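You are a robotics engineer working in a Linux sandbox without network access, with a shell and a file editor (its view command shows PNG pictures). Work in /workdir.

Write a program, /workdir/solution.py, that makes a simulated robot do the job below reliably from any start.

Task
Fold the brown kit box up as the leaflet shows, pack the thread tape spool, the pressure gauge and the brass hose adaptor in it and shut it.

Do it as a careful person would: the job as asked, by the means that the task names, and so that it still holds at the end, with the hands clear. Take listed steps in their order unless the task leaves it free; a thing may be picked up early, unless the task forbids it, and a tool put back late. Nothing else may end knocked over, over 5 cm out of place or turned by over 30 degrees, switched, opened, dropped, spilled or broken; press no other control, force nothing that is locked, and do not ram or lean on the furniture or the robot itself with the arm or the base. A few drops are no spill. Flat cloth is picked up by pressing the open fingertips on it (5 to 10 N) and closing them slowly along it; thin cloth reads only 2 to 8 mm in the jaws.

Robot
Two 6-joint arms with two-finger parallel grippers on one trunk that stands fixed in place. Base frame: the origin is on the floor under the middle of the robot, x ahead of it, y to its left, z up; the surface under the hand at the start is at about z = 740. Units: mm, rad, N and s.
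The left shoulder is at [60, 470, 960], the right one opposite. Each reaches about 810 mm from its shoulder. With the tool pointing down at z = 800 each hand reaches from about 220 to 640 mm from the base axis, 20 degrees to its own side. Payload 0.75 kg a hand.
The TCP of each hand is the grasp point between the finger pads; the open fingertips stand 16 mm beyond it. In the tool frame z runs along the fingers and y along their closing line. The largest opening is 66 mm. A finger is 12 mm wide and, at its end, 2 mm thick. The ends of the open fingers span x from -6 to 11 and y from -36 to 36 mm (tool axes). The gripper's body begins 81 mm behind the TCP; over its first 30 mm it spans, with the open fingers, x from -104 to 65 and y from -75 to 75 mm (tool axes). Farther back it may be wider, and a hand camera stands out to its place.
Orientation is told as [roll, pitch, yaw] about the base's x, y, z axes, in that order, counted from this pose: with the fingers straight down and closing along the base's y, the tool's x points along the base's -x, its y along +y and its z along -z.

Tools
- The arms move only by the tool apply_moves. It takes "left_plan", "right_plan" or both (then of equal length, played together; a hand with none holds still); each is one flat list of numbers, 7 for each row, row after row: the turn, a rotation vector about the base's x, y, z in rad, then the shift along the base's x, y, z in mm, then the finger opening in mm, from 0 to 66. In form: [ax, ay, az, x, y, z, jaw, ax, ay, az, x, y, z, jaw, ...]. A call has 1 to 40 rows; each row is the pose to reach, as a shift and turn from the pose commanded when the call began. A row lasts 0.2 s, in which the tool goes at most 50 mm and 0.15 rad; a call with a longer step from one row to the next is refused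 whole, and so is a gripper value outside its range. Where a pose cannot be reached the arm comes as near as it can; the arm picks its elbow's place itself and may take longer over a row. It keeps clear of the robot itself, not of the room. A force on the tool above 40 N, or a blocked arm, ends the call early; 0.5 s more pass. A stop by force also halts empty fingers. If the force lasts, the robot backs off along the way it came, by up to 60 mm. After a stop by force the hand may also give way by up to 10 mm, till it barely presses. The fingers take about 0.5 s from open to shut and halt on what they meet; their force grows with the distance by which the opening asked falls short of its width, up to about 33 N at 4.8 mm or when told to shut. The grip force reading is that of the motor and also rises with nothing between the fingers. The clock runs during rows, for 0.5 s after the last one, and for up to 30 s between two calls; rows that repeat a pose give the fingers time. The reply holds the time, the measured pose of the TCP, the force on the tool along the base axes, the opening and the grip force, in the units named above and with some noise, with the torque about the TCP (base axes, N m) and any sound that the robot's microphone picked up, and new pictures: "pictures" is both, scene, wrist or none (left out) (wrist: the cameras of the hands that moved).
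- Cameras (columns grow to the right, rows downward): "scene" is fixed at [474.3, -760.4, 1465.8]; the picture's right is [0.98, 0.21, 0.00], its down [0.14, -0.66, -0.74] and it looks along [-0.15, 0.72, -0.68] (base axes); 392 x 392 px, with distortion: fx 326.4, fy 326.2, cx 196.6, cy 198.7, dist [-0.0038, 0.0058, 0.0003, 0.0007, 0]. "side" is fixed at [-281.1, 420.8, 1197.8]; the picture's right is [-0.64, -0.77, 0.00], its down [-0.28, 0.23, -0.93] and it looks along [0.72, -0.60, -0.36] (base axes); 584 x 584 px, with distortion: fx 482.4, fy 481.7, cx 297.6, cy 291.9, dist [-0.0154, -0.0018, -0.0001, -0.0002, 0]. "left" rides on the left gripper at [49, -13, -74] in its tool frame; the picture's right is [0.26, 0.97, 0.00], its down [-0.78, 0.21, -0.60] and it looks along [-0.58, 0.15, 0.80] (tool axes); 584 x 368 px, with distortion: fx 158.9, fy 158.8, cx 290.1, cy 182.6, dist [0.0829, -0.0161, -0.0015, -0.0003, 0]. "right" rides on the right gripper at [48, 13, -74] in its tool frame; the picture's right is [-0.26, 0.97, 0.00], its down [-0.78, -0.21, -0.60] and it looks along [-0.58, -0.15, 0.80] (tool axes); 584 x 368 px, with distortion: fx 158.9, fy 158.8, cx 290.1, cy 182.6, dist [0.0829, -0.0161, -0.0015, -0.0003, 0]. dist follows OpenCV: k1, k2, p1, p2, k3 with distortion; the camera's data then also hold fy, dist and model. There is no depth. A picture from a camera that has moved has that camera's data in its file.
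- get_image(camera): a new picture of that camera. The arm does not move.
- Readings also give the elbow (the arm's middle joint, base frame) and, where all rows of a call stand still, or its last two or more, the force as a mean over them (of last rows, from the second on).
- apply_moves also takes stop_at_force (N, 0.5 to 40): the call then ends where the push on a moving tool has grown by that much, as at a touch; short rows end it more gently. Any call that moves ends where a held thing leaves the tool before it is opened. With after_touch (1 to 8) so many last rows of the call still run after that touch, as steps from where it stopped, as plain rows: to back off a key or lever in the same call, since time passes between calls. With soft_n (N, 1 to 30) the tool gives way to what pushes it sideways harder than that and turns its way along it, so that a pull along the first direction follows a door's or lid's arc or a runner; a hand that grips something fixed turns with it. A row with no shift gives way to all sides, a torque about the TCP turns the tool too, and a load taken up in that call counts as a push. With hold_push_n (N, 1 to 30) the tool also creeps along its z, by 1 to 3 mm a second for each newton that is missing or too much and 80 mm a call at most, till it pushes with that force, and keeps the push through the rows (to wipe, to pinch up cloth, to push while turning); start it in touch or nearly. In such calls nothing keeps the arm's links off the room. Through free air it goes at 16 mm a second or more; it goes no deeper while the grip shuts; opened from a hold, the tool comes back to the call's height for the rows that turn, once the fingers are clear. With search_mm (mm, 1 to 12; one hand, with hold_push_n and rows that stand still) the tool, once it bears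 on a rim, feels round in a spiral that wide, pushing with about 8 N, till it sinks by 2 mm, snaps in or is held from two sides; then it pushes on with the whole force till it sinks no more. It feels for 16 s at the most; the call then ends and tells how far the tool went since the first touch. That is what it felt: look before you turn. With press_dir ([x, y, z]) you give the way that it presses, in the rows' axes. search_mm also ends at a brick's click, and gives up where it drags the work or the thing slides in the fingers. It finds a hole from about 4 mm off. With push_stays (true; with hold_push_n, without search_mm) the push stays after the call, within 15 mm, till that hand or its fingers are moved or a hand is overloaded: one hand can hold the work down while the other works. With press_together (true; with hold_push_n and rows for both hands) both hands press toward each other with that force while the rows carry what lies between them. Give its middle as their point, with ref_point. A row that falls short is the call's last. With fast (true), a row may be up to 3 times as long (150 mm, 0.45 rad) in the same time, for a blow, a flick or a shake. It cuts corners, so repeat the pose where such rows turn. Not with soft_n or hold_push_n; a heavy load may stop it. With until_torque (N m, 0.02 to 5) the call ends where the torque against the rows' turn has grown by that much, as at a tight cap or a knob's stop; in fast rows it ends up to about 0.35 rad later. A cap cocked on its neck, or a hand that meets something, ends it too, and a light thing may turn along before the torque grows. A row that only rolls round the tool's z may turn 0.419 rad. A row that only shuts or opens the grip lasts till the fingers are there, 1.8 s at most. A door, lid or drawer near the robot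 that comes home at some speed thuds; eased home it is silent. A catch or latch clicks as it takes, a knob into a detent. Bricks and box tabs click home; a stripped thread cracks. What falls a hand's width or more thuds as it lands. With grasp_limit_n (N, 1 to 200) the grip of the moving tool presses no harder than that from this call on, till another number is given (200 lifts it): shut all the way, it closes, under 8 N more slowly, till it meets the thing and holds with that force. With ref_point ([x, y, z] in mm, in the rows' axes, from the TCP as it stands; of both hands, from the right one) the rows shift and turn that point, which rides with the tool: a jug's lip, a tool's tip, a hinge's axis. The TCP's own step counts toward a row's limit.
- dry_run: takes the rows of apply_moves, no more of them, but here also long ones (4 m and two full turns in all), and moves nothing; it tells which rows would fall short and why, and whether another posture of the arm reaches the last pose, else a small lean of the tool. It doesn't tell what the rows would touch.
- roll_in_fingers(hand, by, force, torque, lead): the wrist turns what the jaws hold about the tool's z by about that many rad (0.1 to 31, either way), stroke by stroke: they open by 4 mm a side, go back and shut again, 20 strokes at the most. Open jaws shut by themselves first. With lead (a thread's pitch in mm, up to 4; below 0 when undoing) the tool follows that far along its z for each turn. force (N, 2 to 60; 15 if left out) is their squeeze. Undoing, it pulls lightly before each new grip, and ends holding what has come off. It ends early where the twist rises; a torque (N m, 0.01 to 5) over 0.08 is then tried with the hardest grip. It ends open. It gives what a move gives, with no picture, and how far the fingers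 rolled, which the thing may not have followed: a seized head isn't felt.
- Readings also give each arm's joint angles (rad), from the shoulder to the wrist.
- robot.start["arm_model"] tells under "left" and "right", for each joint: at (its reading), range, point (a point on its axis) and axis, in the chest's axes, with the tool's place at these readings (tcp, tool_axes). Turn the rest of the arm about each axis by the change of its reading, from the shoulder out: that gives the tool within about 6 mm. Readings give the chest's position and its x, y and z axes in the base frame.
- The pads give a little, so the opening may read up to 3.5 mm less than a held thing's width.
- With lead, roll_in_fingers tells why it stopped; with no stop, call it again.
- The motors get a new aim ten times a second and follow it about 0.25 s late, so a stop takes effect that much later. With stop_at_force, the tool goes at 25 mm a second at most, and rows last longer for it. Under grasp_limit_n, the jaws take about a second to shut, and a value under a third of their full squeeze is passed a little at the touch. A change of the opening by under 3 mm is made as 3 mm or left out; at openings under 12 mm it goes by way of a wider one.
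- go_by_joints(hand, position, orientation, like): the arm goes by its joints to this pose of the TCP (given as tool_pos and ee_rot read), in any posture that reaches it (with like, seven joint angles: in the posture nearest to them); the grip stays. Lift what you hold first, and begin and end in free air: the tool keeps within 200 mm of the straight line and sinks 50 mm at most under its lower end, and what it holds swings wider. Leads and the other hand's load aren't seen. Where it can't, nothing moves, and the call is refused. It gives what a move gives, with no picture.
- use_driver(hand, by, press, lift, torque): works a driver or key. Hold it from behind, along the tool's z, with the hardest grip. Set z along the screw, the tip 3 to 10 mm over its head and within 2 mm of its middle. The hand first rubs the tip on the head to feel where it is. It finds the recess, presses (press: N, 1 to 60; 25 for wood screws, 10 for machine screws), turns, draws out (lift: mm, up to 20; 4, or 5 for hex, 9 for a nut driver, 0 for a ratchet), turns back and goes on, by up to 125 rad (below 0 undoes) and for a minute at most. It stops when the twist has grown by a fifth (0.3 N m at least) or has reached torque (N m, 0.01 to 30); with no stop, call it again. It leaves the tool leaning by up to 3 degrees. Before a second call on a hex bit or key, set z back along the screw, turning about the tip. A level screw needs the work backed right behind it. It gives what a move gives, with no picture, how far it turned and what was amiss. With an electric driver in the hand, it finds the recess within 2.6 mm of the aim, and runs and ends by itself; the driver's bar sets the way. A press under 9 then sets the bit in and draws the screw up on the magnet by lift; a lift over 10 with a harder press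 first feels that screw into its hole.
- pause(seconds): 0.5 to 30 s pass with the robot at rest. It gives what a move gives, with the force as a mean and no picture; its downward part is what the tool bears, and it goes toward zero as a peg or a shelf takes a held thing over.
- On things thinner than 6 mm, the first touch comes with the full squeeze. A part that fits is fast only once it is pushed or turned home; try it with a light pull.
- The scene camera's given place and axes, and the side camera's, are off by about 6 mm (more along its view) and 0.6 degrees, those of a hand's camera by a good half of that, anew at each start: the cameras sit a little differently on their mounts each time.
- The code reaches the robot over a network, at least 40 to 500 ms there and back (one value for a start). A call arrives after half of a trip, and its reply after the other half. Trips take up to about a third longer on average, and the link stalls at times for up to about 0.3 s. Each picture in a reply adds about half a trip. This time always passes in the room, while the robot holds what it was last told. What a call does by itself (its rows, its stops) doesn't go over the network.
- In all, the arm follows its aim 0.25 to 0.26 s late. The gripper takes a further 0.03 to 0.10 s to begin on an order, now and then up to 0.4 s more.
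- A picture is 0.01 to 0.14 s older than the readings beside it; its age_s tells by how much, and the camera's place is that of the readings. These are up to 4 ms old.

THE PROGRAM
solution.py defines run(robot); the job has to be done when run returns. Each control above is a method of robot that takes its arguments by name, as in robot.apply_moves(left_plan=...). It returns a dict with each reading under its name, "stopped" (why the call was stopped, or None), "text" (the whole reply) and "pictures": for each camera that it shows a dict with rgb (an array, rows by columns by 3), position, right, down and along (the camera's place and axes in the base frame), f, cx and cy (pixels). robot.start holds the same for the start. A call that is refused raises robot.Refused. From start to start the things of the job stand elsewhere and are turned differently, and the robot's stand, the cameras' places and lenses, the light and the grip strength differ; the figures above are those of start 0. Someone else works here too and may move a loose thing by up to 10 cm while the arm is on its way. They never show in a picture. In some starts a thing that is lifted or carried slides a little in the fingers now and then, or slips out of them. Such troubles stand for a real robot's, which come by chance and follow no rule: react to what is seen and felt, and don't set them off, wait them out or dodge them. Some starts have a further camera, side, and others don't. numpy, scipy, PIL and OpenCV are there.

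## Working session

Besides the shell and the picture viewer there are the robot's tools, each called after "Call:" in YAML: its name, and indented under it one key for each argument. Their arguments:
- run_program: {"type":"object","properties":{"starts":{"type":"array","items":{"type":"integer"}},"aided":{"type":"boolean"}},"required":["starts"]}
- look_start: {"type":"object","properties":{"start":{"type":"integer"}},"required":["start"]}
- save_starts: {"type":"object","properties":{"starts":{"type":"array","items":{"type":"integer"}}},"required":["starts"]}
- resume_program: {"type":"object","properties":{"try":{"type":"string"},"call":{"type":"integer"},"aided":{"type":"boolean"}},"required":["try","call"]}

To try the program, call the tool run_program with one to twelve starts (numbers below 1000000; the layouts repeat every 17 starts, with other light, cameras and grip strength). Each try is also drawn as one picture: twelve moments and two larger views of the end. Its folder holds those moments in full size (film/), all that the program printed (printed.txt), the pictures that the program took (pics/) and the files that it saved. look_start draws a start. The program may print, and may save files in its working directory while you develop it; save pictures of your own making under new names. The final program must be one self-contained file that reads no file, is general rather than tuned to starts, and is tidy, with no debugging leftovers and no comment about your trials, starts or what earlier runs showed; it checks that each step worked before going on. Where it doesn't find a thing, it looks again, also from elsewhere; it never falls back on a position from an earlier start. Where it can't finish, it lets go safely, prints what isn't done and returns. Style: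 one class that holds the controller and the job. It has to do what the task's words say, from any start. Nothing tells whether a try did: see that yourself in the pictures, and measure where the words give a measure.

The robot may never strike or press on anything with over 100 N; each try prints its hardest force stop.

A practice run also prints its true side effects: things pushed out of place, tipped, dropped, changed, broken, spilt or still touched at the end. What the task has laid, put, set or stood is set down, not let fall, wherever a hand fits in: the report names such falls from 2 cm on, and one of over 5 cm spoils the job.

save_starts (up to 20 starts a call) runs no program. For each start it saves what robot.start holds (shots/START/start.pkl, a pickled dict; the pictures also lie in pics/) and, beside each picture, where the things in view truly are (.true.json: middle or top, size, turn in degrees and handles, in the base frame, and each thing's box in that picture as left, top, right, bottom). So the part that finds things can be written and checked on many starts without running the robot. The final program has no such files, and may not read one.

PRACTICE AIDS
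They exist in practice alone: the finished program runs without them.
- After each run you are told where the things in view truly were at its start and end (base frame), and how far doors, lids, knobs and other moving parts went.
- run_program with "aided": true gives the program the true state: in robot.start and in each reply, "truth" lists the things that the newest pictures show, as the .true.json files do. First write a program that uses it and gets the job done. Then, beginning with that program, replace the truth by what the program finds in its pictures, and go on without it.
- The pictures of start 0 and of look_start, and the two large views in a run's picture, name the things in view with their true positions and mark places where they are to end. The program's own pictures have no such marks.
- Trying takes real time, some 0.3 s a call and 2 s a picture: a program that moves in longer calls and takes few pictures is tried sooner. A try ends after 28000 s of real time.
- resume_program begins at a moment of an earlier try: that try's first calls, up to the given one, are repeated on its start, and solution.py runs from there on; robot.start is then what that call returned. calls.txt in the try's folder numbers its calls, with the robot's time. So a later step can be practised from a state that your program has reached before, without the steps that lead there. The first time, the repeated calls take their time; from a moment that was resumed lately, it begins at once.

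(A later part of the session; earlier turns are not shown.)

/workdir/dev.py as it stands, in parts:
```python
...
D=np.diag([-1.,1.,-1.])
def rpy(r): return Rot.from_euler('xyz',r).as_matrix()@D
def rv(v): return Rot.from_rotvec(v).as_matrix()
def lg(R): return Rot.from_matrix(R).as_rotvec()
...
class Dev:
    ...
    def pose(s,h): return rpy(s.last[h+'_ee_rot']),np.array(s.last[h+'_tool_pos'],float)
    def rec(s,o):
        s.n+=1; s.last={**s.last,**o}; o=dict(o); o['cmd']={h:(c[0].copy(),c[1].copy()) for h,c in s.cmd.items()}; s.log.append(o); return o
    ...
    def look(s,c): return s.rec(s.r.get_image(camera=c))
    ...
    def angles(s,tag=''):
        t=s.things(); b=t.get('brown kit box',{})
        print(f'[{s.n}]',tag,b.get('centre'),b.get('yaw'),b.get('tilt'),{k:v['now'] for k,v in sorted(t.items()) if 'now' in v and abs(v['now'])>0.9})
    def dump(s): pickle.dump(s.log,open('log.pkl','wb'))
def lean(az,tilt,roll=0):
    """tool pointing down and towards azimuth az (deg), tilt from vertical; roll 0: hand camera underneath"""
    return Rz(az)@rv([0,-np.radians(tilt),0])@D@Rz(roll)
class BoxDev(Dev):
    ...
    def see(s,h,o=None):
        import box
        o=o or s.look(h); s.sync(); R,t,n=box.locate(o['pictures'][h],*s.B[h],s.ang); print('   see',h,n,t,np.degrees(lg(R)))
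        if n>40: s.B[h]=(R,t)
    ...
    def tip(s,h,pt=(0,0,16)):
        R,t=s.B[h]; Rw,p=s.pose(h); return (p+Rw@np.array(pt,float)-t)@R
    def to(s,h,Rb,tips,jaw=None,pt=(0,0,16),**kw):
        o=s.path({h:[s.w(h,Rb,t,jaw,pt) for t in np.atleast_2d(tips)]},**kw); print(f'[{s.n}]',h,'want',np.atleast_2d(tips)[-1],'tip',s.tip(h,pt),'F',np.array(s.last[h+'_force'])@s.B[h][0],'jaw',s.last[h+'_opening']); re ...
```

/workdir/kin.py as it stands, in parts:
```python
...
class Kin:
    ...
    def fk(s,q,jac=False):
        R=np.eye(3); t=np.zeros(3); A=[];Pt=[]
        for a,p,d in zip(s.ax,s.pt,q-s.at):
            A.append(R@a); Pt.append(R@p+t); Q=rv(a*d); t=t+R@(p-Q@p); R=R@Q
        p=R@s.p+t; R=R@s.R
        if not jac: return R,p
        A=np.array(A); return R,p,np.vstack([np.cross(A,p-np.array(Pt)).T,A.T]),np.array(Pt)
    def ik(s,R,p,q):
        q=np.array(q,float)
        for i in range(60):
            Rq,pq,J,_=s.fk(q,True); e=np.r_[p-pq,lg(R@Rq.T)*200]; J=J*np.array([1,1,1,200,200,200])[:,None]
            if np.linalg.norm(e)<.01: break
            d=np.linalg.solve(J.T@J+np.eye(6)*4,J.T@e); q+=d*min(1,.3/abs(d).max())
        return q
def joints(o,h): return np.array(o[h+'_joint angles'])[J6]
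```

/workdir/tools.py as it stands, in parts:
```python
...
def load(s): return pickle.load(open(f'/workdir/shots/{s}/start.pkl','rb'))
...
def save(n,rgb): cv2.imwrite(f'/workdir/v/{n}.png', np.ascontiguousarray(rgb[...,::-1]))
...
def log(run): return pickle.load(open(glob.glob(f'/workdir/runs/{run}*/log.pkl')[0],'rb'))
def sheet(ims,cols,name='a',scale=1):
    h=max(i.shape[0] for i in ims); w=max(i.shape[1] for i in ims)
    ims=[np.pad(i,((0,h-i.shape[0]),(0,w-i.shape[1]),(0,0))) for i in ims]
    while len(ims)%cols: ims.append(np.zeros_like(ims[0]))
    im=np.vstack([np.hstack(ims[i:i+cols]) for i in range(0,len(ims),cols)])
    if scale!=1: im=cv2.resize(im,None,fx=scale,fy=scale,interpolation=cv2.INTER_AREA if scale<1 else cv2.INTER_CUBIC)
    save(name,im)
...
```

Call:
run_program:
  starts: [9,12,16]

```text
start 9: the program ran to its end; ended at 91 s after 53 calls; force stops 0; side effects: none; picture: runs/004_start9/film.png
truly, at the start (base frame, mm): brown kit box middle [432.0, 16.0, 741.0], turned -5.0 degrees; thread tape spool middle [454.0, -380.0, 749.0], turned 156.0 degrees; brown kit box inside top [432.0, 17.0, 743.0], turned -5.0 degrees; pressure gauge middle [481.0, -247.0, 750.0], turned -133.0 degrees; brass hose adaptor middle [342.0, -387.0, 751.0], turned -171.0 degrees; brown kit box left side middle [325.0, 26.0, 741.0], turned to -0.0 degrees (shut 90.0, open 0.0); brown kit box left front ear middle [317.0, -66.0, 741.0], turned to -0.0 degrees (shut 90.0, open 0.0); brown kit box left back ear middle [334.0, 117.0, 741.0], turned to 0.0 degrees (shut 90.0, open 0.0); brown kit box front wall middle [423.0, -76.0, 741.0], turned to -0.0 degrees (shut 90.0, open 0.0); brown kit box inner wall middle [418.0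, -133.0, 741.0], turned to -0.0 degrees (shut 90.0, open 0.0); brown kit box back wall middle [441.0, 108.0, 741.0], turned to -0.0 degrees (shut 90.0, open 0.0); brown kit box wall top middle [421.0, -105.0, 741.0], turned to -0.0 degrees (shut 90.0, open 0.0); brown kit box left lid wing middle [354.0, 206.0, 741.0], turned to 0.0 degrees (shut 90.0, open 0.0); brown kit box lid middle [449.0, 194.0, 741.0], turned to -0.0 degrees (shut 90.0, open 0.0); brown kit box right side middle [539.0, 6.0, 741.0], turned to -0.0 degrees (shut 90.0, open 0.0); brown kit box right front ear middle [530.0, -86.0, 741.0], turned to -0.0 degrees (shut 90.0, open 0.0)
truly, at the end (base frame, mm): brown kit box middle [432.0, 16.0, 741.0], turned -5.0 degrees; thread tape spool middle [454.0, -380.0, 749.0], turned 156.0 degrees; brown kit box inside top [432.0, 17.0, 743.0], turned -5.0 degrees; pressure gauge middle [481.0, -247.0, 750.0], turned -133.0 degrees; brass hose adaptor middle [342.0, -387.0, 751.0], turned -171.0 degrees; brown kit box lid middle [449.0, 194.0, 741.0], turned to -0.0 degrees (shut 90.0, open 0.0); brown kit box left lid wing middle [354.0, 206.0, 741.0], turned to 0.0 degrees (shut 90.0, open 0.0); brown kit box back wall middle [441.0, 108.0, 741.0], turned to -0.0 degrees (shut 90.0, open 0.0); brown kit box lid flap middle [457.0, 276.0, 741.0], turned to 0.0 degrees (shut 90.0, open 0.0); brown kit box left back ear middle [334.0, 117.0, 741.0], turned to 0.0 degrees (shut 90.0, open 0.0); brown kit box right lid wing middle [545.0, 188.0, 741.0], turned to 0.0 degrees (shut 90.0, open 0.0); brown kit box inner wall middle [418.0, -133.0, 741.0], turned to -0.0 degrees (shut 90.0, open 0.0); brown kit box right back ear middle [547.0, 97.0, 741.0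], turned to 0.0 degrees (shut 90.0, open 0.0); brown kit box wall top middle [421.0, -105.0, 741.0], turned to -0.0 degrees (shut 90.0, open 0.0); brown kit box left front ear middle [317.0, -66.0, 741.0], turned to -0.0 degrees (shut 90.0, open 0.0); brown kit box front wall middle [423.0, -76.0, 741.0], turned to -0.0 degrees (shut 90.0, open 0.0)
truly, parts that move: brown kit box left side turns from 90 (shut) to 0 (open) degrees: -0 at the start, -0 to -0 on the way, -0 at the end; brown kit box left front ear turns from 90 (shut) to 0 (open) degrees: -0 at the start, -0 to -0 on the way, -0 at the end; brown kit box left back ear turns from 90 (shut) to 0 (open) degrees: 0 at the start, 0 to 0 on the way, 0 at the end; brown kit box front wall turns from 90 (shut) to 0 (open) degrees: -0 at the start, -0 to -0 on the way, -0 at the end; brown kit box inner wall turns from 90 (shut) to 0 (open) degrees: -0 at the start, -0 to -0 on the way, -0 at the end; brown kit box back wall turns from 90 (shut) to 0 (open) degrees: -0 at the start, -0 to -0 on the way, -0 at the end; brown kit box wall top turns from 90 (shut) to 0 (open) degrees: -0 at the start, -0 to -0 on the way, -0 at the end; brown kit box left lid wing turns from 90 (shut) to 0 (open) degrees: 0 at the start, 0 to 0 on the way, 0 at the end

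start 12: the program ran to its end; ended at 101 s after 53 calls; force stops 0; side effects: none; picture: runs/004_start12/film.png
truly, at the start (base frame, mm): brown kit box middle [463.0, 96.0, 741.0], turned -24.0 degrees; thread tape spool middle [490.0, -212.0, 749.0], turned 39.0 degrees; brown kit box inside top [463.0, 97.0, 743.0], turned -24.0 degrees; pressure gauge middle [590.0, -233.0, 750.0], turned -97.0 degrees; brass hose adaptor middle [391.0, -206.0, 751.0], turned 48.0 degrees; brown kit box left front ear middle [327.0, 55.0, 741.0], turned to -0.0 degrees (shut 90.0, open 0.0); brown kit box left side middle [365.0, 139.0, 741.0], turned to -0.0 degrees (shut 90.0, open 0.0); brown kit box front wall middle [425.0, 11.0, 741.0], turned to -0.0 degrees (shut 90.0, open 0.0); brown kit box wall top middle [413.0, -15.0, 741.0], turned to -0.0 degrees (shut 90.0, open 0.0); brown kit box inner wall middle [402.0, -41.0, 741.0], turned to -0.0 degrees (shut 90.0, open 0.0); brown kit box left back ear middle [402.0, 223.0, 741.0], turned to 0.0 degrees (shut 90.0, open 0.0); brown kit box back wall middle [500.0, 180.0, 741.0], turned to -0.0 degrees (shut 90.0, open 0.0); brown kit box right front ear middle [523.0, -32.0, 741.0], turned to -0.0 degrees (shut 90.0, open 0.0); brown kit box right side middle [561.0, 52.0, 741.0], turned to -0.0 degrees (shut 90.0, open 0.0); brown kit box left lid wing middle [449.0, 301.0, 741.0], turned to 0.0 degrees (shut 90.0, open 0.0); brown kit box right back ear middle [598.0, 136.0, 741.0], turned to 0.0 degrees (shut 90.0, open 0.0)
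truly, at the end (base frame, mm): brown kit box middle [463.0, 96.0, 741.0], turned -24.0 degrees; thread tape spool middle [490.0, -212.0, 749.0], turned 39.0 degrees; brown kit box inside top [463.0, 97.0, 743.0], turned -24.0 degrees; pressure gauge middle [590.0, -233.0, 750.0], turned -97.0 degrees; brass hose adaptor middle [391.0, -206.0, 751.0], turned 48.0 degrees; brown kit box left back ear middle [402.0, 223.0, 741.0], turned to 0.0 degrees (shut 90.0, open 0.0); brown kit box left side middle [365.0, 139.0, 741.0], turned to -0.0 degrees (shut 90.0, open 0.0); brown kit box left lid wing middle [449.0, 301.0, 741.0], turned to 0.0 degrees (shut 90.0, open 0.0); brown kit box inner wall middle [402.0, -41.0, 741.0], turned to -0.0 degrees (shut 90.0, open 0.0); brown kit box back wall middle [500.0, 180.0, 741.0], turned to -0.0 degrees (shut 90.0, open 0.0); brown kit box left front ear middle [327.0, 55.0, 741.0], turned to -0.0 degrees (shut 90.0, open 0.0); brown kit box wall top middle [413.0, -15.0, 741.0], turned to -0.0 degrees (shut 90.0, open 0.0); brown kit box lid middle [535.0, 259.0, 741.0], turned to -0.0 degrees (shut 90.0, open 0.0); brown kit box front wall middle [425.0, 11.0, 741.0], turned to -0.0 degrees (shut 90.0, open 0.0); brown kit box right front ear middle [523.0, -32.0, 741.0], turned to -0.0 degrees (shut 90.0, open 0.0); brown kit box lid flap middle [569.0, 335.0, 741.0], turned to 0.0 degrees (shut 90.0, open 0.0)
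truly, parts that move: brown kit box left front ear turns from 90 (shut) to 0 (open) degrees: -0 at the start, -0 to -0 on the way, -0 at the end; brown kit box left side turns from 90 (shut) to 0 (open) degrees: -0 at the start, -0 to -0 on the way, -0 at the end; brown kit box front wall turns from 90 (shut) to 0 (open) degrees: -0 at the start, -0 to -0 on the way, -0 at the end; brown kit box wall top turns from 90 (shut) to 0 (open) degrees: -0 at the start, -0 to -0 on the way, -0 at the end; brown kit box inner wall turns from 90 (shut) to 0 (open) degrees: -0 at the start, -0 to -0 on the way, -0 at the end; brown kit box left back ear turns from 90 (shut) to 0 (open) degrees: 0 at the start, 0 to 0 on the way, 0 at the end; brown kit box back wall turns from 90 (shut) to 0 (open) degrees: -0 at the start, -0 to -0 on the way, -0 at the end; brown kit box right front ear turns from 90 (shut) to 0 (open) degrees: -0 at the start, -0 to -0 on the way, -0 at the end

start 16: the program ran to its end; ended at 86 s after 53 calls; force stops 0; side effects: none; picture: runs/004_start16/film.png
truly, at the start (base frame, mm): brown kit box middle [368.0, 129.0, 741.0], turned 5.0 degrees; thread tape spool middle [422.0, -295.0, 749.0], turned 153.0 degrees; brown kit box inside top [368.0, 131.0, 743.0], turned 5.0 degrees; pressure gauge middle [330.0, -232.0, 750.0], turned -83.0 degrees; brass hose adaptor middle [226.0, -224.0, 751.0], turned -155.0 degrees; brown kit box front wall middle [377.0, 37.0, 741.0], turned to -0.0 degrees (shut 90.0, open 0.0); brown kit box wall top middle [380.0, 8.0, 741.0], turned to -0.0 degrees (shut 90.0, open 0.0); brown kit box left front ear middle [270.0, 27.0, 741.0], turned to -0.0 degrees (shut 90.0, open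 0.0); brown kit box inner wall middle [382.0, -20.0, 741.0], turned to -0.0 degrees (shut 90.0, open 0.0); brown kit box left side middle [262.0, 119.0, 741.0], turned to -0.0 degrees (shut 90.0, open 0.0); brown kit box right front ear middle [484.0, 47.0, 741.0], turned to -0.0 degrees (shut 90.0, open 0.0); brown kit box right side middle [475.0, 139.0, 741.0], turned to -0.0 degrees (shut 90.0, open 0.0); brown kit box back wall middle [360.0, 221.0, 741.0], turned to -0.0 degrees (shut 90.0, open 0.0); brown kit box left back ear middle [254.0, 211.0, 741.0], turned to 0.0 degrees (shut 90.0, open 0.0); brown kit box right back ear middle [467.0, 230.0, 741.0], turned to 0.0 degrees (shut 90.0, open 0.0); brown kit box lid middle [352.0, 308.0, 741.0], turned to -0.0 degrees (shut 90.0, open 0.0)
truly, at the end (base frame, mm): brown kit box middle [368.0, 129.0, 741.0], turned 5.0 degrees; thread tape spool middle [422.0, -295.0, 749.0], turned 153.0 degrees; brown kit box inside top [368.0, 131.0, 743.0], turned 5.0 degrees; pressure gauge middle [330.0, -232.0, 750.0], turned -83.0 degrees; brass hose adaptor middle [226.0, -224.0, 751.0], turned -155.0 degrees; brown kit box back wall middle [360.0, 221.0, 741.0], turned to -0.0 degrees (shut 90.0, open 0.0); brown kit box right back ear middle [467.0, 230.0, 741.0], turned to 0.0 degrees (shut 90.0, open 0.0); brown kit box lid middle [352.0, 308.0, 741.0], turned to -0.0 degrees (shut 90.0, open 0.0); brown kit box right lid wing middle [447.0, 319.0, 741.0], turned to 0.0 degrees (shut 90.0, open 0.0); brown kit box right side middle [475.0, 139.0, 741.0], turned to -0.0 degrees (shut 90.0, open 0.0); brown kit box left back ear middle [254.0, 211.0, 741.0], turned to 0.0 degrees (shut 90.0, open 0.0); brown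 kit box left lid wing middle [256.0, 302.0, 741.0], turned to 0.0 degrees (shut 90.0, open 0.0); brown kit box left side middle [262.0, 119.0, 741.0], turned to -0.0 degrees (shut 90.0, open 0.0); brown kit box lid flap middle [345.0, 390.0, 741.0], turned to 0.0 degrees (shut 90.0, open 0.0); brown kit box inner wall middle [382.0, -20.0, 741.0], turned to -0.0 degrees (shut 90.0, open 0.0); brown kit box front wall middle [377.0, 37.0, 741.0], turned to -0.0 degrees (shut 90.0, open 0.0)
truly, parts that move: brown kit box front wall turns from 90 (shut) to 0 (open) degrees: -0 at the start, -0 to -0 on the way, -0 at the end; brown kit box wall top turns from 90 (shut) to 0 (open) degrees: -0 at the start, -0 to -0 on the way, -0 at the end; brown kit box left front ear turns from 90 (shut) to 0 (open) degrees: -0 at the start, -0 to -0 on the way, -0 at the end; brown kit box inner wall turns from 90 (shut) to 0 (open) degrees: -0 at the start, -0 to -0 on the way, -0 at the end; brown kit box left side turns from 90 (shut) to 0 (open) degrees: -0 at the start, -0 to -0 on the way, -0 at the end; brown kit box right front ear turns from 90 (shut) to 0 (open) degrees: -0 at the start, -0 to -0 on the way, -0 at the end; brown kit box right side turns from 90 (shut) to 0 (open) degrees: -0 at the start, -0 to -0 on the way, -0 at the end; brown kit box back wall turns from 90 (shut) to 0 (open) degrees: -0 at the start, -0 to -0 on the way, -0 at the end
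```

```bash
cd /workdir; cat > an.py <<'E'
from tools import *
from kin import *
import sys
from scipy.optimize import least_squares
np.set_printoptions(precision=1,suppress=True,linewidth=220)
W,H=290,200; canvas=np.full((H*6,W*6,3),255,np.uint8); row=0
for run in ('004_start9','004_start12','004_start16'):
  L=log(run)
  for h in ('left','right'):
    K=Kin(L[0],h); qp=joints(L[0],h); rows=[]
    for i,o in enumerate(L[1:],1):
        q=joints(o,h); R,p,J,Pt=K.fk(q,True); qc=K.ik(*o['cmd'][h],q)
        # lever arms for gravity
        g=[np.cross(p-Pt[j],[0,0,-1])@J[3:,j]/500 for j in range(6)]
        if abs(q-qp).max()>.008: rows.append((q-qp,qc-q,np.linalg.inv(J)[:,:3],g,q))
        qp=q
    dq,lag,Ji,g,Q=map(np.array,zip(*rows)); ok=abs(dq)>.012; sg=np.sign(dq)
    def f(x): return ((lag+Ji@x[:3]-sg*x[3:9]/1000-x[9:15]/1000*g)*1000)[ok]
    r=least_squares(lambda x:np.r_[f(x),x[9:]*.05,x[:3]*.05],np.zeros(15),loss='soft_l1'); x=r.x
    l2=(lag+Ji@x[:3])*1000
    print(run,h,'off',x[:3],'fr',x[3:9],'g',x[9:],'sd',np.array([np.std((l2-sg*x[3:9]-x[9:15]*g)[ok[:,j],j]) for j in range(6)]))
    for j in range(6):
        cv2.line(canvas,(j*W,row*H+H//2),(j*W+W,row*H+H//2),(0,0,0)); cv2.line(canvas,(j*W+W//2,row*H),(j*W+W//2,row*H+H),(150,150,150)); cv2.rectangle(canvas,(j*W,row*H),(j*W+W,row*H+H),(0,0,0))
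        for k,(a,b) in enumerate(zip(dq[:,j],l2[:,j])): cv2.circle(canvas,(int(j*W+W/2+np.clip(a*1300,-140,140)),int(row*H+H/2-np.clip(b*3,-98,98))),2,[(255,0,0),(0,160,0),(0,0,255),(200,0,200)][min(3,k//11)],-1)
    row+=1
save('a',canvas)
E
python3 an.py
```

```text
004_start9 left off [ 0.6  3.  12. ] fr [ 4.6 10.3  7.3  4.9  2.   5. ] g [  0.  -21.6 -11.1  16.2 -15.3  -0. ] sd [ 2.5  2.9  4.   9.6  4.3 11.4]
004_start9 right off [ 1.7 -0.2  6. ] fr [ 4.6 10.2  7.   1.6  2.4  6.1] g [  0.  -18.9 -12.8 -53.3  -8.6  -0. ] sd [1.9 2.9 3.1 6.3 2.9 7. ]
004_start12 left off [-1.9  2.3 13.3] fr [5.  9.3 7.  5.5 3.8 3.7] g [ -0.  -39.7   7.9  46.6  69.   -0.1] sd [4.3 2.7 4.3 6.9 4.7 8.7]
004_start12 right off [ 0.2 -0.8  8. ] fr [3.6 9.6 6.5 3.9 2.  1.7] g [ -0.  -23.7  -7.1   9.6   3.   -0.1] sd [ 3.4  3.6  3.4 12.6  4.4 12.6]
004_start16 left off [-0.4  1.4 11.8] fr [ 3.7 10.7  7.9  3.3  3.7  6.7] g [ -0.  -22.6  -8.5   2.    1.7  -0. ] sd [2.2 1.7 2.3 4.2 3.2 4.7]
004_start16 right off [ 0.6 -2.1  4.6] fr [1.5 9.9 6.8 2.1 2.7 5.2] g [  0.  -17.7   3.7  37.6 -66.1  -0.2] sd [ 3.7  3.5  3.4  8.5  4.1 10.4]
```

View /workdir/v/a.png

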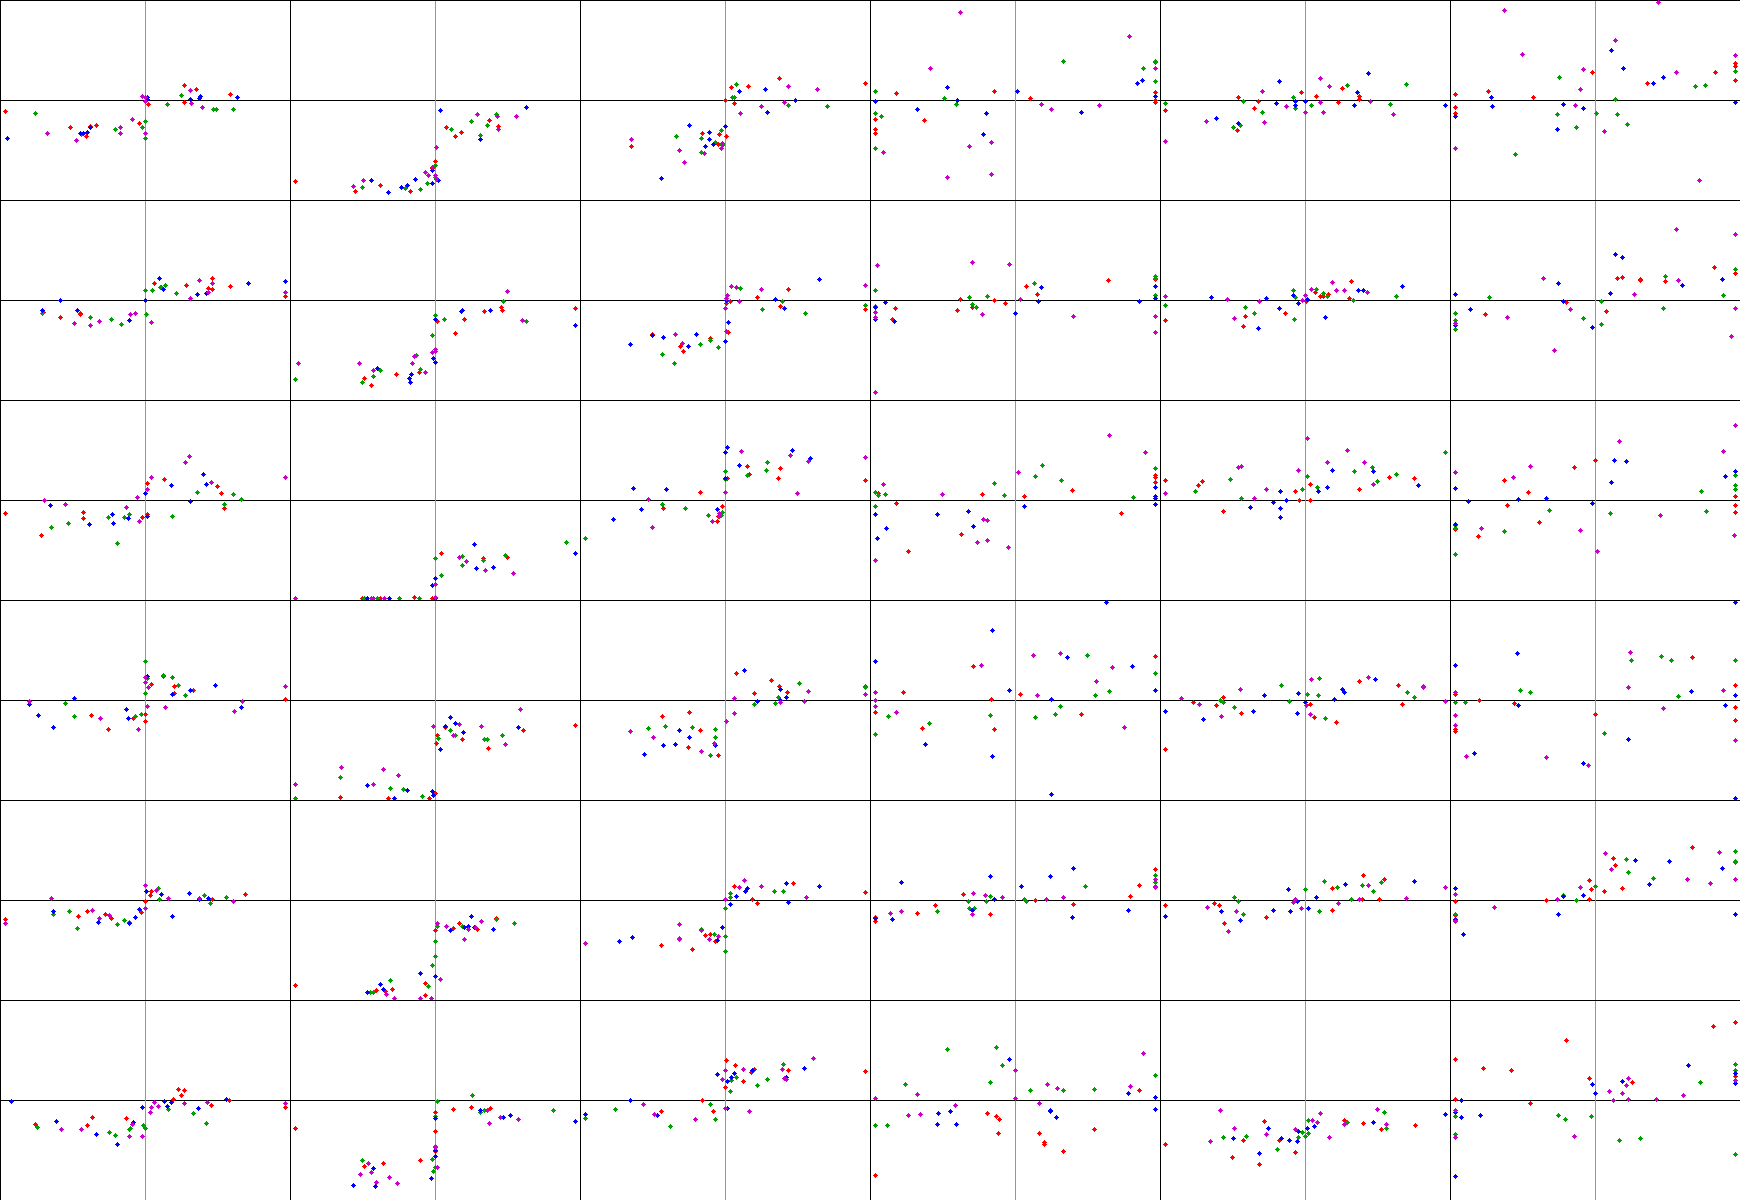

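```bash
cd /workdir; cat > an.py <<'E'
from tools import *
from kin import *
np.set_printoptions(precision=1,suppress=True,linewidth=220)
L=log('004_start9'); h='left'
K=Kin(L[0],h); qp=joints(L[0],h); fr=np.array([4.5,10,7,3,2.5,5])/1000; qcp=qp
for i,o in enumerate(L[1:],1):
    if not(13<i<30 or i>44): 
        qp=joints(o,h); qcp=K.ik(*o['cmd'][h],qp); continue
    q=joints(o,h); R,p,J,Pt=K.fk(q,True); qc=K.ik(*o['cmd'][h],q); sg=np.sign(q-qp)
    e=J@(qc-q-sg*fr)
    print(i,o['time_s'],'dqc',np.round((qc-qcp)*1000).astype(int),'dq',np.round((q-qp)*1000).astype(int),'cart res',e[:3],e[3:]*1000,'q5 %.2f'%q[4]); qp=q; qcp=qc
E
python3 an.py
```

```text
14 25.8 dqc [  38   34   88 -244 -300 1352] dq [  28   28   79 -220 -300 1330] cart res [ 3.5 -4.8 -1.7] [-18.3 -17.7   6.5] q5 0.54
15 26.7 dqc [-34 -28 -32 -47 -35  85] dq [-23  -6 -18 -45 -33  85] cart res [ 4.5 -4.6 -0.2] [-21.6 -20.8   5.6] q5 0.50
16 28.4 dqc [0 0 0 0 0 0] dq [ 0 -1 -2 -2 -2  0] cart res [ 4.9 -2.4 -1.6] [-21.4 -15.   16. ] q5 0.50
17 30.4 dqc [ 59  60  20 119  85 -39] dq [ 53  40   6  99  78 -14] cart res [ 3.4 -3.4 -2.4] [-18.6 -11.7   8.7] q5 0.58
18 32.4 dqc [  -4  -46  -30 -125  -14  -18] dq [   0  -23  -18 -103   -7  -29] cart res [ 4.1 -2.9 -1.4] [-17.1 -18.9   5.7] q5 0.57
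19 34.4 dqc [ 23  54  25 132 -62 -80] dq [ 17  35   9 110 -55 -61] cart res [ 2.9 -4.5 -1.2] [-23.7 -17.6  -1.3] q5 0.52
20 35.5 dqc [ -87  -15  -25 -176   48    7] dq [ -84    0   -7 -141   33  -27] cart res [ 3.7 -5.   1.9] [-18.  -28.1   4.1] q5 0.55
21 36.9 dqc [ 56 -61  24  67  -3   7] dq [ 55 -56   7  37   5  25] cart res [ 3.5 -4.1 -1.3] [-22.2 -17.    0.2] q5 0.56
22 38.6 dqc [0 0 0 0 0 0] dq [ 0 -2  2  5  0  0] cart res [ 2.8 -5.3 -1.6] [-19.2 -17.6  -1.9] q5 0.56
23 40.0 dqc [-57  72  45 -63  -5  93] dq [-49  47  49 -54  -9  77] cart res [ 4.1 -3.5 -3.2] [-15.5 -13.8   9.4] q5 0.55
24 41.5 dqc [  0 -17 -15 169 -50   0] dq [ -2   0  -2 157 -47  17] cart res [ 3.9 -4.7 -0.4] [-17.2 -20.6  -2.1] q5 0.50
25 43.5 dqc [  73   25  -35 -170   68   28] dq [  68   13  -37 -161   66   16] cart res [ 4.  -4.1 -1.8] [-22.9 -16.4   5.9] q5 0.56
26 44.8 dqc [-10 -31   0 160 -59 -11] dq [  0 -11  -3 145 -50   1] cart res [ 5.2 -2.4 -1.9] [-23.8 -15.7   9.4] q5 0.52
27 47.4 dqc [ -105   -28   -22   228   116 -1390] dq [ -106   -26   -27   225   112 -1373] cart res [ 4.  -1.9 -3. ] [-15.1 -19.9   7.2] q5 0.63
28 48.3 dqc [-38 -49 -19 -29  37 -74] dq [-42 -49 -15 -22  38 -79] cart res [ 4.3 -4.1 -1.5] [-18.4 -23.3   6.7] q5 0.67
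29 50.1 dqc [0 0 0 0 0 0] dq [ 0 -2  0 -6  2  0] cart res [ 7.1 -4.8  0.1] [-25.5 -26.7   9.4] q5 0.67
45 75.1 dqc [-16   3 -55 -92 -82 -39] dq [-10  -2 -31 -52 -76 -70] cart res [ 5.6 -5.4 -0.6] [-22.4 -22.8  14.6] q5 0.23
46 76.3 dqc [  6  -8  46 -17  18  59] dq [ -2  -7  28 -18  12  49] cart res [ 2.4 -7.3 -1.9] [-19.5 -19.9   7.1] q5 0.24
47 78.3 dqc [-32  -8 -48 148  10 -57] dq [-19  -5 -35  88  14   7] cart res [ 5.1 -4.4 -0.6] [-22.9 -22.6   5.6] q5 0.26
48 80.1 dqc [0 0 0 0 0 0] dq [  0   0  -2  20   0 -11] cart res [ 6.6 -1.4  3.1] [-23.3 -29.   15.1] q5 0.26
49 81.3 dqc [  49   85   19 -134  -24   50] dq [  35   63   12 -101  -33   16] cart res [ 4.  -4.9 -1.6] [-11.6 -18.7   4.1] q5 0.22
50 82.3 dqc [ -3 -10 -29 -35  21 -59] dq [  0   1 -16 -35  19 -56] cart res [ 4.3 -6.4  3.7] [-23.7 -26.6   7.7] q5 0.24
51 84.2 dqc [-67 -68   2 -10 -21  50] dq [-53 -55  -3 -42 -14  80] cart res [ 4.2 -2.9 -0.8] [-18.6 -17.2   4. ] q5 0.23
52 85.6 dqc [ 55  71  -3 150  65 -21] dq [ 44  48  -2 137  68 -15] cart res [ 5.2 -4.1 -1.7] [-24.6 -18.9  14.4] q5 0.29
53 91.4 dqc [0 0 0 0 0 0] dq [ 0  4 -3  1  0  0] cart res [ 3.  -4.9 -1.1] [-20.9 -19.8   5.2] q5 0.29
```

```bash
cd /workdir; cat > an.py <<'E'
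from tools import *
from kin import *
from dev import D
import sys
from scipy.optimize import least_squares
np.set_printoptions(precision=1,suppress=True,linewidth=220)
for run in ('004_start9','004_start12','004_start16'):
  L=log(run)
  for h in ('left','right'):
    K=Kin(L[0],h); qp=joints(L[0],h); rows=[]
    for i,o in enumerate(L[1:],1):
        q=joints(o,h); R,p,J,Pt=K.fk(q,True); Rc,pc=o['cmd'][h]
        e=np.r_[pc-o[h+'_tool_pos'],lg(Rc@rpy(o[h+'_ee_rot']).T)]
        g=[np.cross(p-Pt[j],[0,0,-1])@J[3:,j]/500 for j in range(6)]
        if abs(q-qp).max()>.008: rows.append((q-qp,e,J,g,R))
        qp=q
    dq,e,J,g,R=map(np.array,zip(*rows)); ok=abs(dq)>.008; sg=np.sign(dq); Ji=np.linalg.inv(J)
    def lag(x): return np.einsum('nij,nj->ni',Ji,e+np.c_[np.tile(x[:3],(len(e),1)),R@x[3:6]/1000])*1000
    def f(x): return lag(x)-sg*x[6:12]-x[12:18]*g
    r=least_squares(lambda x:np.r_[f(x)[ok],x[12:]*.1,x[:3]*.05],np.zeros(18),loss='soft_l1',f_scale=2); x=r.x
    c=np.einsum('nij,nj->ni',J,f(x)*ok/1000)
    print(run,h,'off',x[:3],x[3:6],'start',lg(D.T@rpy(L[0][h+'_ee_rot']))*1000,'fr',x[6:12],'g',x[12:][[1,2,4]],'sd',np.array([np.std(f(x)[ok[:,j],j]) for j in range(6)]),c[:,:3].std(0))
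E
python3 an.py
```

```text
004_start9 left off [ 2.2 -1.1 11.1] [ 3.3 -1.5  4.4] start [-23.    9.9   7.1] fr [ 4.7 10.4  7.9  4.7  2.5  5.1] g [ -8.3 -29.3 -10.9] sd [ 2.3  2.1  3.3  9.4  4.4 10.2] [0.8 0.8 1. ]
004_start9 right off [ 0.9 -0.8  6.7] [-0.1 -1.4 -3.5] start [ 5. 18. -3.] fr [ 4.9 10.1  7.3  2.1  2.6  5.8] g [-26.5  -3.6  -8.9] sd [1.9 2.5 3.4 7.  3.3 7.9] [0.8 0.7 0.8]
004_start12 left off [-0.7  0.6 12.5] [ 1.5 -3.9  1.9] start [-19.   12.    4.1] fr [4.6 9.3 7.4 4.  3.4 5.3] g [-31.4   0.1  -4. ] sd [3.3 2.8 4.1 6.1 3.6 7.4] [0.9 1.2 1.1]
004_start12 right off [-0.4 -0.1  5.4] [-1.8 -2.  -4.3] start [ 9.  18.  -2.1] fr [3.7 9.4 7.1 4.7 2.1 3.7] g [-18.1   0.2 -55.9] sd [ 3.3  3.6  3.3 12.1  4.8 12.3] [0.9 0.8 1. ]
004_start16 left off [-0.6  0.4 12.2] [ 0.3 -1.3  7.3] start [-21.   13.9   5.1] fr [ 3.7 10.8  7.4  2.9  3.3  5.9] g [-23.3  -8.9  -5. ] sd [2.2 2.2 2.2 3.9 3.2 4.2] [0.6 0.8 0.8]
004_start16 right off [-0.2 -0.4  8.1] [-3.1 -3.8 -3. ] start [10.  14.  -5.1] fr [ 3.6 10.   6.4 -0.1  2.5  4.1] g [-26.   -2.1 -15.4] sd [2.1 2.7 3.2 5.5 3.2 7.2] [0.7 0.8 1. ]
```

```bash
cd /workdir
cat > dev2.py <<'E'
from dev import *
from kin import Kin, joints
import box
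PLAY=np.array([4.3,10,7.3,3,2.7,5])/1000
H=('left','right')
class Dev2(BoxDev):
    def __init__(s,robot,state=None):
        super().__init__(robot)
        if state:
            s.__dict__.update(pickle.load(open(state,'rb'))); s.last={**s.last,**robot.start}; s.log=[robot.start]; return
        s.K={h:Kin(robot.start,h) for h in H}; s.aim={h:s.pose(h) for h in H}
        s.cmd={h:(D,s.pose(h)[1]) for h in H}; s.q={h:joints(s.last,h) for h in H}; s.side={h:np.zeros(6) for h in H}
        s.bias={h:np.r_[0,0,0,lg(D@s.pose(h)[0].T)] for h in H}
    def keep(s):
        d={k:v for k,v in s.__dict__.items() if k not in('r','log','last')}; d['last']={k:v for k,v in s.last.items() if k not in('pictures','truth')}
        pickle.dump(d,open(f'state{s.n}.pkl','wb')); print('== state',s.n)
    def path(s,ways,step=25,rstep=0.12,hold=0,free=True,**kw):
        n=max(len(w) for w in ways.values()); rows={h:[] for h in ways}; cur={h:(*s.aim[h],s.jaw[h]) for h in ways}
        for i in range(n):
            nx={}
            for h,w in ways.items():
                R,p,j=w[min(i,len(w)-1)]
                nx[h]=(cur[h][0] if R is None else R,cur[h][1] if p is None else np.array(p,float),cur[h][2] if j is None else j)
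            k=max(1,*[int(np.ceil(max(np.linalg.norm(nx[h][1]-cur[h][1])/min(step,35),np.linalg.norm(lg(nx[h][0]@cur[h][0].T))/rstep))) for h in ways])
            for h in ways:
                w=lg(nx[h][0]@cur[h][0].T)
                for t in np.arange(1,k+1)/k: rows[h].append((rv(w*t)@cur[h][0],cur[h][1]+(nx[h][1]-cur[h][1])*t,nx[h][2]))
            cur=nx
        plan={}
        for h in ways:
            rows[h]+=[rows[h][-1]]*hold; plan[h]=[]; K=s.K[h]; q=K.ik(*s.aim[h],joints(s.last,h)); sd=s.side[h]; Rl,pl=s.cmd[h]
            for R,p,j in rows[h]:
                q2=K.ik(R,p,q); sd=np.clip(sd+(q2-q)/.002,-1,1); q=q2; e=K.fk(q,True)[2]@(sd*PLAY)+s.bias[h]
                Rc,pc=rv(e[3:])@R,p+e[:3]; w=lg(Rc@Rl.T); f=min(1,.148/(np.linalg.norm(w)+1e-9)); Rc=rv(w*f)@Rl
                pc=pl+(pc-pl)*min(1,49/(np.linalg.norm(pc-pl)+1e-9)); Rl,pl=Rc,pc
                plan[h].append((Rc,pc,j,sd))
            if np.linalg.norm(K.fk(q)[1]-p)>1 or (q<K.rng[:,0]).any() or (q>K.rng[:,1]).any(): print('  UNREACHABLE',h,p,q)
        N=len(next(iter(rows.values())))
        for a in range(0,N,40):
            args={h+'_plan':[float(v) for R,p,j,_ in plan[h][a:a+40] for v in (*lg(R@s.cmd[h][0].T),*(p-s.cmd[h][1]),j)] for h in ways}
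            k2=dict(kw)
            if a+40<N: k2.pop('pictures',None)
            o=s.r.apply_moves(**args,**k2)
            for h in ways: R,p,j,s.side[h]=plan[h][a:a+40][-1]; s.cmd[h]=(R,p); s.jaw[h]=j; s.aim[h]=rows[h][a:a+40][-1][:2]
            o=s.rec(o)
            if o['stopped']:
                print('  stopped:',o['stopped'])
                for h in ways: s.aim[h]=s.pose(h); s.side[h]=np.zeros(6); s.cmd[h]=(rv(s.bias[h][3:])@s.aim[h][0],s.aim[h][1]+s.bias[h][:3])
                return o
        if free:
            for h in ways:
                R,p=s.pose(h); e=np.r_[s.aim[h][1]-p,lg(s.aim[h][0]@R.T)]
                if np.linalg.norm(e[:3])<20: s.bias[h]+=e*.7
        return o
    def snd(s):
        for l in s.last['text'].split('\n'):
            if 'sound' in l or 'click' in l or 'hear' in l: print('   SOUND',l)
E
cat > solution.py <<'E'
import sys,os; sys.path.insert(0,'/workdir')
from dev2 import *
def run(robot):
    d=Dev2(robot)
    try:
        RL=lean(-70,35); RR=lean(20,35)
        d.to('right',lean(60,0),[-130,-200,200])
        d.to('left',RL,[30,50,80],0,step=40); d.see('left'); d.to('left',RL,[30,50,20]); d.to('left',RL,[30,50,-8],step=10,free=False)
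        d.to('right',RR,[[-150,-100,100],[-145,-30,50]],0,step=40); d.see('right')
        d.to('right',RR,[-145,-30,15]); d.see('right'); d.to('right',RR,[-145,-30,-4],step=5,free=False); z=d.tip('right')[2]; d.keep()
        d.to('right',RR,[-145,-30,z-.5],step=5,free=False)
        d.to('right',RR,[-127,-30,z-.5],step=4,free=False); d.look('side'); d.angles('edge')
        for a in (10,20,35):
            d.to('right',RR,[-81.5-46*np.cos(np.radians(a)),-30,51*np.sin(np.radians(a))+z],step=4,free=False); d.look('side'); d.angles(a)
        for x in (-95,-75,-55,-40):
            d.to('right',RR,[x,-30,28],step=8,free=False); d.look('side'); d.angles(x)
            if x>-80: d.to('right',RR,[-125,-30,28],step=15,hold=3); d.look('side'); d.angles('released')
        d.rec(robot.pause(seconds=10)); d.look('side'); d.angles('later')
    finally: d.dump()
E
```

```text
(no output)
```

Call:
run_program:
  starts: [9]
  aided: true

```text
start 9: the program ran to its end; ended at 56 s after 35 calls; force stops 0; side effects: kit box is still touched; picture: runs/005_start9/film.png
truly, at the start (base frame, mm): brown kit box middle [432.0, 16.0, 741.0], turned -5.0 degrees; thread tape spool middle [454.0, -380.0, 749.0], turned 156.0 degrees; brown kit box inside top [432.0, 17.0, 743.0], turned -5.0 degrees; pressure gauge middle [481.0, -247.0, 750.0], turned -133.0 degrees; brass hose adaptor middle [342.0, -387.0, 751.0], turned -171.0 degrees; brown kit box left side middle [325.0, 26.0, 741.0], turned to -0.0 degrees (shut 90.0, open 0.0); brown kit box left front ear middle [317.0, -66.0, 741.0], turned to -0.0 degrees (shut 90.0, open 0.0); brown kit box left back ear middle [334.0, 117.0, 741.0], turned to 0.0 degrees (shut 90.0, open 0.0); brown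 kit box front wall middle [423.0, -76.0, 741.0], turned to -0.0 degrees (shut 90.0, open 0.0); brown kit box inner wall middle [418.0, -133.0, 741.0], turned to -0.0 degrees (shut 90.0, open 0.0); brown kit box back wall middle [441.0, 108.0, 741.0], turned to -0.0 degrees (shut 90.0, open 0.0); brown kit box wall top middle [421.0, -105.0, 741.0], turned to -0.0 degrees (shut 90.0, open 0.0); brown kit box left lid wing middle [354.0, 206.0, 741.0], turned to 0.0 degrees (shut 90.0, open 0.0); brown kit box lid middle [449.0, 194.0, 741.0], turned to -0.0 degrees (shut 90.0, open 0.0); brown kit box right side middle [539.0, 6.0, 741.0], turned to -0.0 degrees (shut 90.0, open 0.0); brown kit box right front ear middle [530.0, -86.0, 741.0], turned to -0.0 degrees (shut 90.0, open 0.0)
truly, at the end (base frame, mm): brown kit box middle [439.0, 9.0, 741.0], turned -6.0 degrees; thread tape spool middle [454.0, -380.0, 749.0], turned 156.0 degrees; brown kit box inside top [440.0, 10.0, 743.0], turned -6.0 degrees; pressure gauge middle [481.0, -247.0, 750.0], turned -133.0 degrees; brass hose adaptor middle [342.0, -387.0, 751.0], turned -171.0 degrees; brown kit box back wall middle [448.0, 101.0, 742.0], turned to 0.1 degrees (shut 90.0, open 0.0); brown kit box right back ear middle [555.0, 90.0, 742.0], turned to 0.1 degrees (shut 90.0, open 0.0); brown kit box left side middle [333.0, 19.0, 742.0], turned to 0.1 degrees (shut 90.0, open 0.0); brown kit box left front ear middle [324.0, -73.0, 742.0], turned to -0.0 degrees (shut 90.0, open 0.0); brown kit box right side middle [546.0, -2.0, 742.0], turned to 0.1 degrees (shut 90.0, open 0.0); brown kit box lid middle [457.0, 187.0, 742.0], turned to -0.1 degrees (shut 90.0, open 0.0); brown kit box left back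 ear middle [342.0, 110.0, 742.0], turned to 0.1 degrees (shut 90.0, open 0.0); brown kit box right lid wing middle [552.0, 181.0, 742.0], turned to 0.0 degrees (shut 90.0, open 0.0); brown kit box front wall middle [431.0, -83.0, 742.0], turned to -0.0 degrees (shut 90.0, open 0.0); brown kit box left lid wing middle [361.0, 199.0, 742.0], turned to -0.0 degrees (shut 90.0, open 0.0); brown kit box right front ear middle [537.0, -94.0, 742.0], turned to -0.0 degrees (shut 90.0, open 0.0)
truly, parts that move: brown kit box left side turns from 90 (shut) to 0 (open) degrees: -0 at the start, -0 to 0.1 on the way, 0.1 at the end; brown kit box left front ear turns from 90 (shut) to 0 (open) degrees: -0 at the start, -0 to -0 on the way, -0 at the end; brown kit box left back ear turns from 90 (shut) to 0 (open) degrees: 0 at the start, 0 to 0.1 on the way, 0.1 at the end; brown kit box front wall turns from 90 (shut) to 0 (open) degrees: -0 at the start, -0 to -0 on the way, -0 at the end; brown kit box inner wall turns from 90 (shut) to 0 (open) degrees: -0 at the start, -0 to -0 on the way, -0 at the end; brown kit box back wall turns from 90 (shut) to 0 (open) degrees: -0 at the start, -0 to 0.1 on the way, 0.1 at the end; brown kit box wall top turns from 90 (shut) to 0 (open) degrees: -0 at the start, -0 to -0 on the way, -0 at the end; brown kit box left lid wing turns from 90 (shut) to 0 (open) degrees: 0 at the start, 0 to 0 on the way, -0 at the end
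[1] right want [-130 -200  200] tip [-130.4 -200.3  197.8] F [-3.6 -4.6 -1.8] jaw 66.0
[2] left want [30 50 80] tip [26.8 56.1 78.3] F [-7.3  3.7  2. ] jaw 0.0
   see left 146 [435.5  21.4 748.4] [-1.7  0.4 -4.6]
[4] left want [30 50 20] tip [27.  50.  21.4] F [ 2.5 -1.1  2.2] jaw 0.0
[5] left want [30 50 -8] tip [33.7 44.5  4.4] F [-6.7  3.3 13.2] jaw 0.0
[6] right want [-145  -30   50] tip [-145.   -35.5   45.9] F [-0.  -6.4  1.3] jaw 0.0
   see right 215 [427.7  15.4 742.2] [ 2.4  1.6 -6.6]
[8] right want [-145  -30   15] tip [-141.4  -35.5   41.7] F [-1.5 -6.4  1.9] jaw 0.0
   see right 212 [427.8  15.3 742.2] [ 2.4  1.7 -6.6]
[10] right want [-145  -30   -4] tip [-141.5  -35.3   41.8] F [-1.3 -5.9  1.4] jaw 0.0
== state 10
[11] right want [-145.   -30.    41.3] tip [-141.2  -40.3   80.7] F [-1.   1.3 -4.2] jaw 0.0
[12] right want [-127.   -30.    41.3] tip [-123.7  -35.9   86.8] F [-2.  -4.6  1.4] jaw 0.0
[13] edge [439.0, 9.0, 741.0] -5.0 0 {}
[14] right want [-126.8  -30.    50.6] tip [-122.4  -35.8   92.2] F [-0.5 -0.6 -4.1] jaw 0.0
[15] 10 [439.0, 9.0, 741.0] -5.0 0 {}
[16] right want [-124.7  -30.    59.2] tip [-120.8  -35.3  100.8] F [ 0.3  0.5 -5.1] jaw 0.0
[17] 20 [439.0, 9.0, 741.0] -5.0 0 {}
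[18] right want [-119.2  -30.    71. ] tip [-115.   -34.7  112.7] F [ 0.2  0.6 -3.8] jaw 0.0
[19] 35 [439.0, 9.0, 741.0] -5.0 0 {}
[20] right want [-95 -30  28] tip [-91.3 -33.   76.1] F [-0.5 -0.4  2.9] jaw 0.0
[21] -95 [439.0, 9.0, 741.0] -5.0 0 {}
[22] right want [-75 -30  28] tip [-72.3 -35.9  72.6] F [-2.1 -7.3  2.4] jaw 0.0
[23] -75 [439.0, 9.0, 741.0] -5.0 0 {}
[24] right want [-125  -30   28] tip [-122.7  -36.6   69.2] F [ 0.7  8.1 -3.5] jaw 0.0
[25] released [439.0, 9.0, 741.0] -5.0 0 {}
[26] right want [-55 -30  28] tip [-51.2 -36.6  71.8] F [-2.7 -6.8  1.9] jaw 0.0
[27] -55 [439.0, 9.0, 741.0] -5.0 0 {}
[28] right want [-125  -30   28] tip [-120.4  -37.    69.6] F [ 1.9  7.8 -3.6] jaw 0.0
[29] released [439.0, 9.0, 741.0] -5.0 0 {}
[30] right want [-40 -30  28] tip [-37.5 -36.4  71.7] F [-2.8 -6.8  1.9] jaw 0.0
[31] -40 [439.0, 9.0, 741.0] -5.0 0 {}
[32] right want [-125  -30   28] tip [-120.8  -38.    71.1] F [ 2.4  6.8 -4.5] jaw 0.0
[33] released [439.0, 9.0, 741.0] -5.0 0 {}
[35] later [439.0, 9.0, 741.0] -6.0 0 {}
```

```bash
cd /workdir; python3 -c "
from tools import *
L=log('005')
for i in (8,10): print([l for l in L[i]['text'].split('\n') if not l.startswith(('left_','right_','chest'))], L[i]['right_joint angles'],L[i]['right_tool_pos'])
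sheet([L[13]['pictures']['side']['rgb'],L[9]['pictures']['right']['rgb']],2)
"
```

```text
['time_s: 13.7', "right hand out of reach, approached as far as the arm can: row 1 (row 1: the arm would meet the robot's body; short by 17.0 mm and 0.035 rad)", "right joints allow a turn about the tool's z of: [1.047, -0.524]"] [1.339, 0.635, 0.0, 1.681, -0.887, 0.726, 1.726] [275.3, -7.8, 799.9]
['time_s: 15.3', "right hand out of reach, approached as far as the arm can: row 2 (row 2: the arm would meet the robot's body; short by 7.0 mm and 0.017 rad)", "right joints allow a turn about the tool's z of: [1.047, -0.524]"] [1.339, 0.635, 0.0, 1.681, -0.887, 0.726, 1.726] [275.3, -7.6, 800.0]
```

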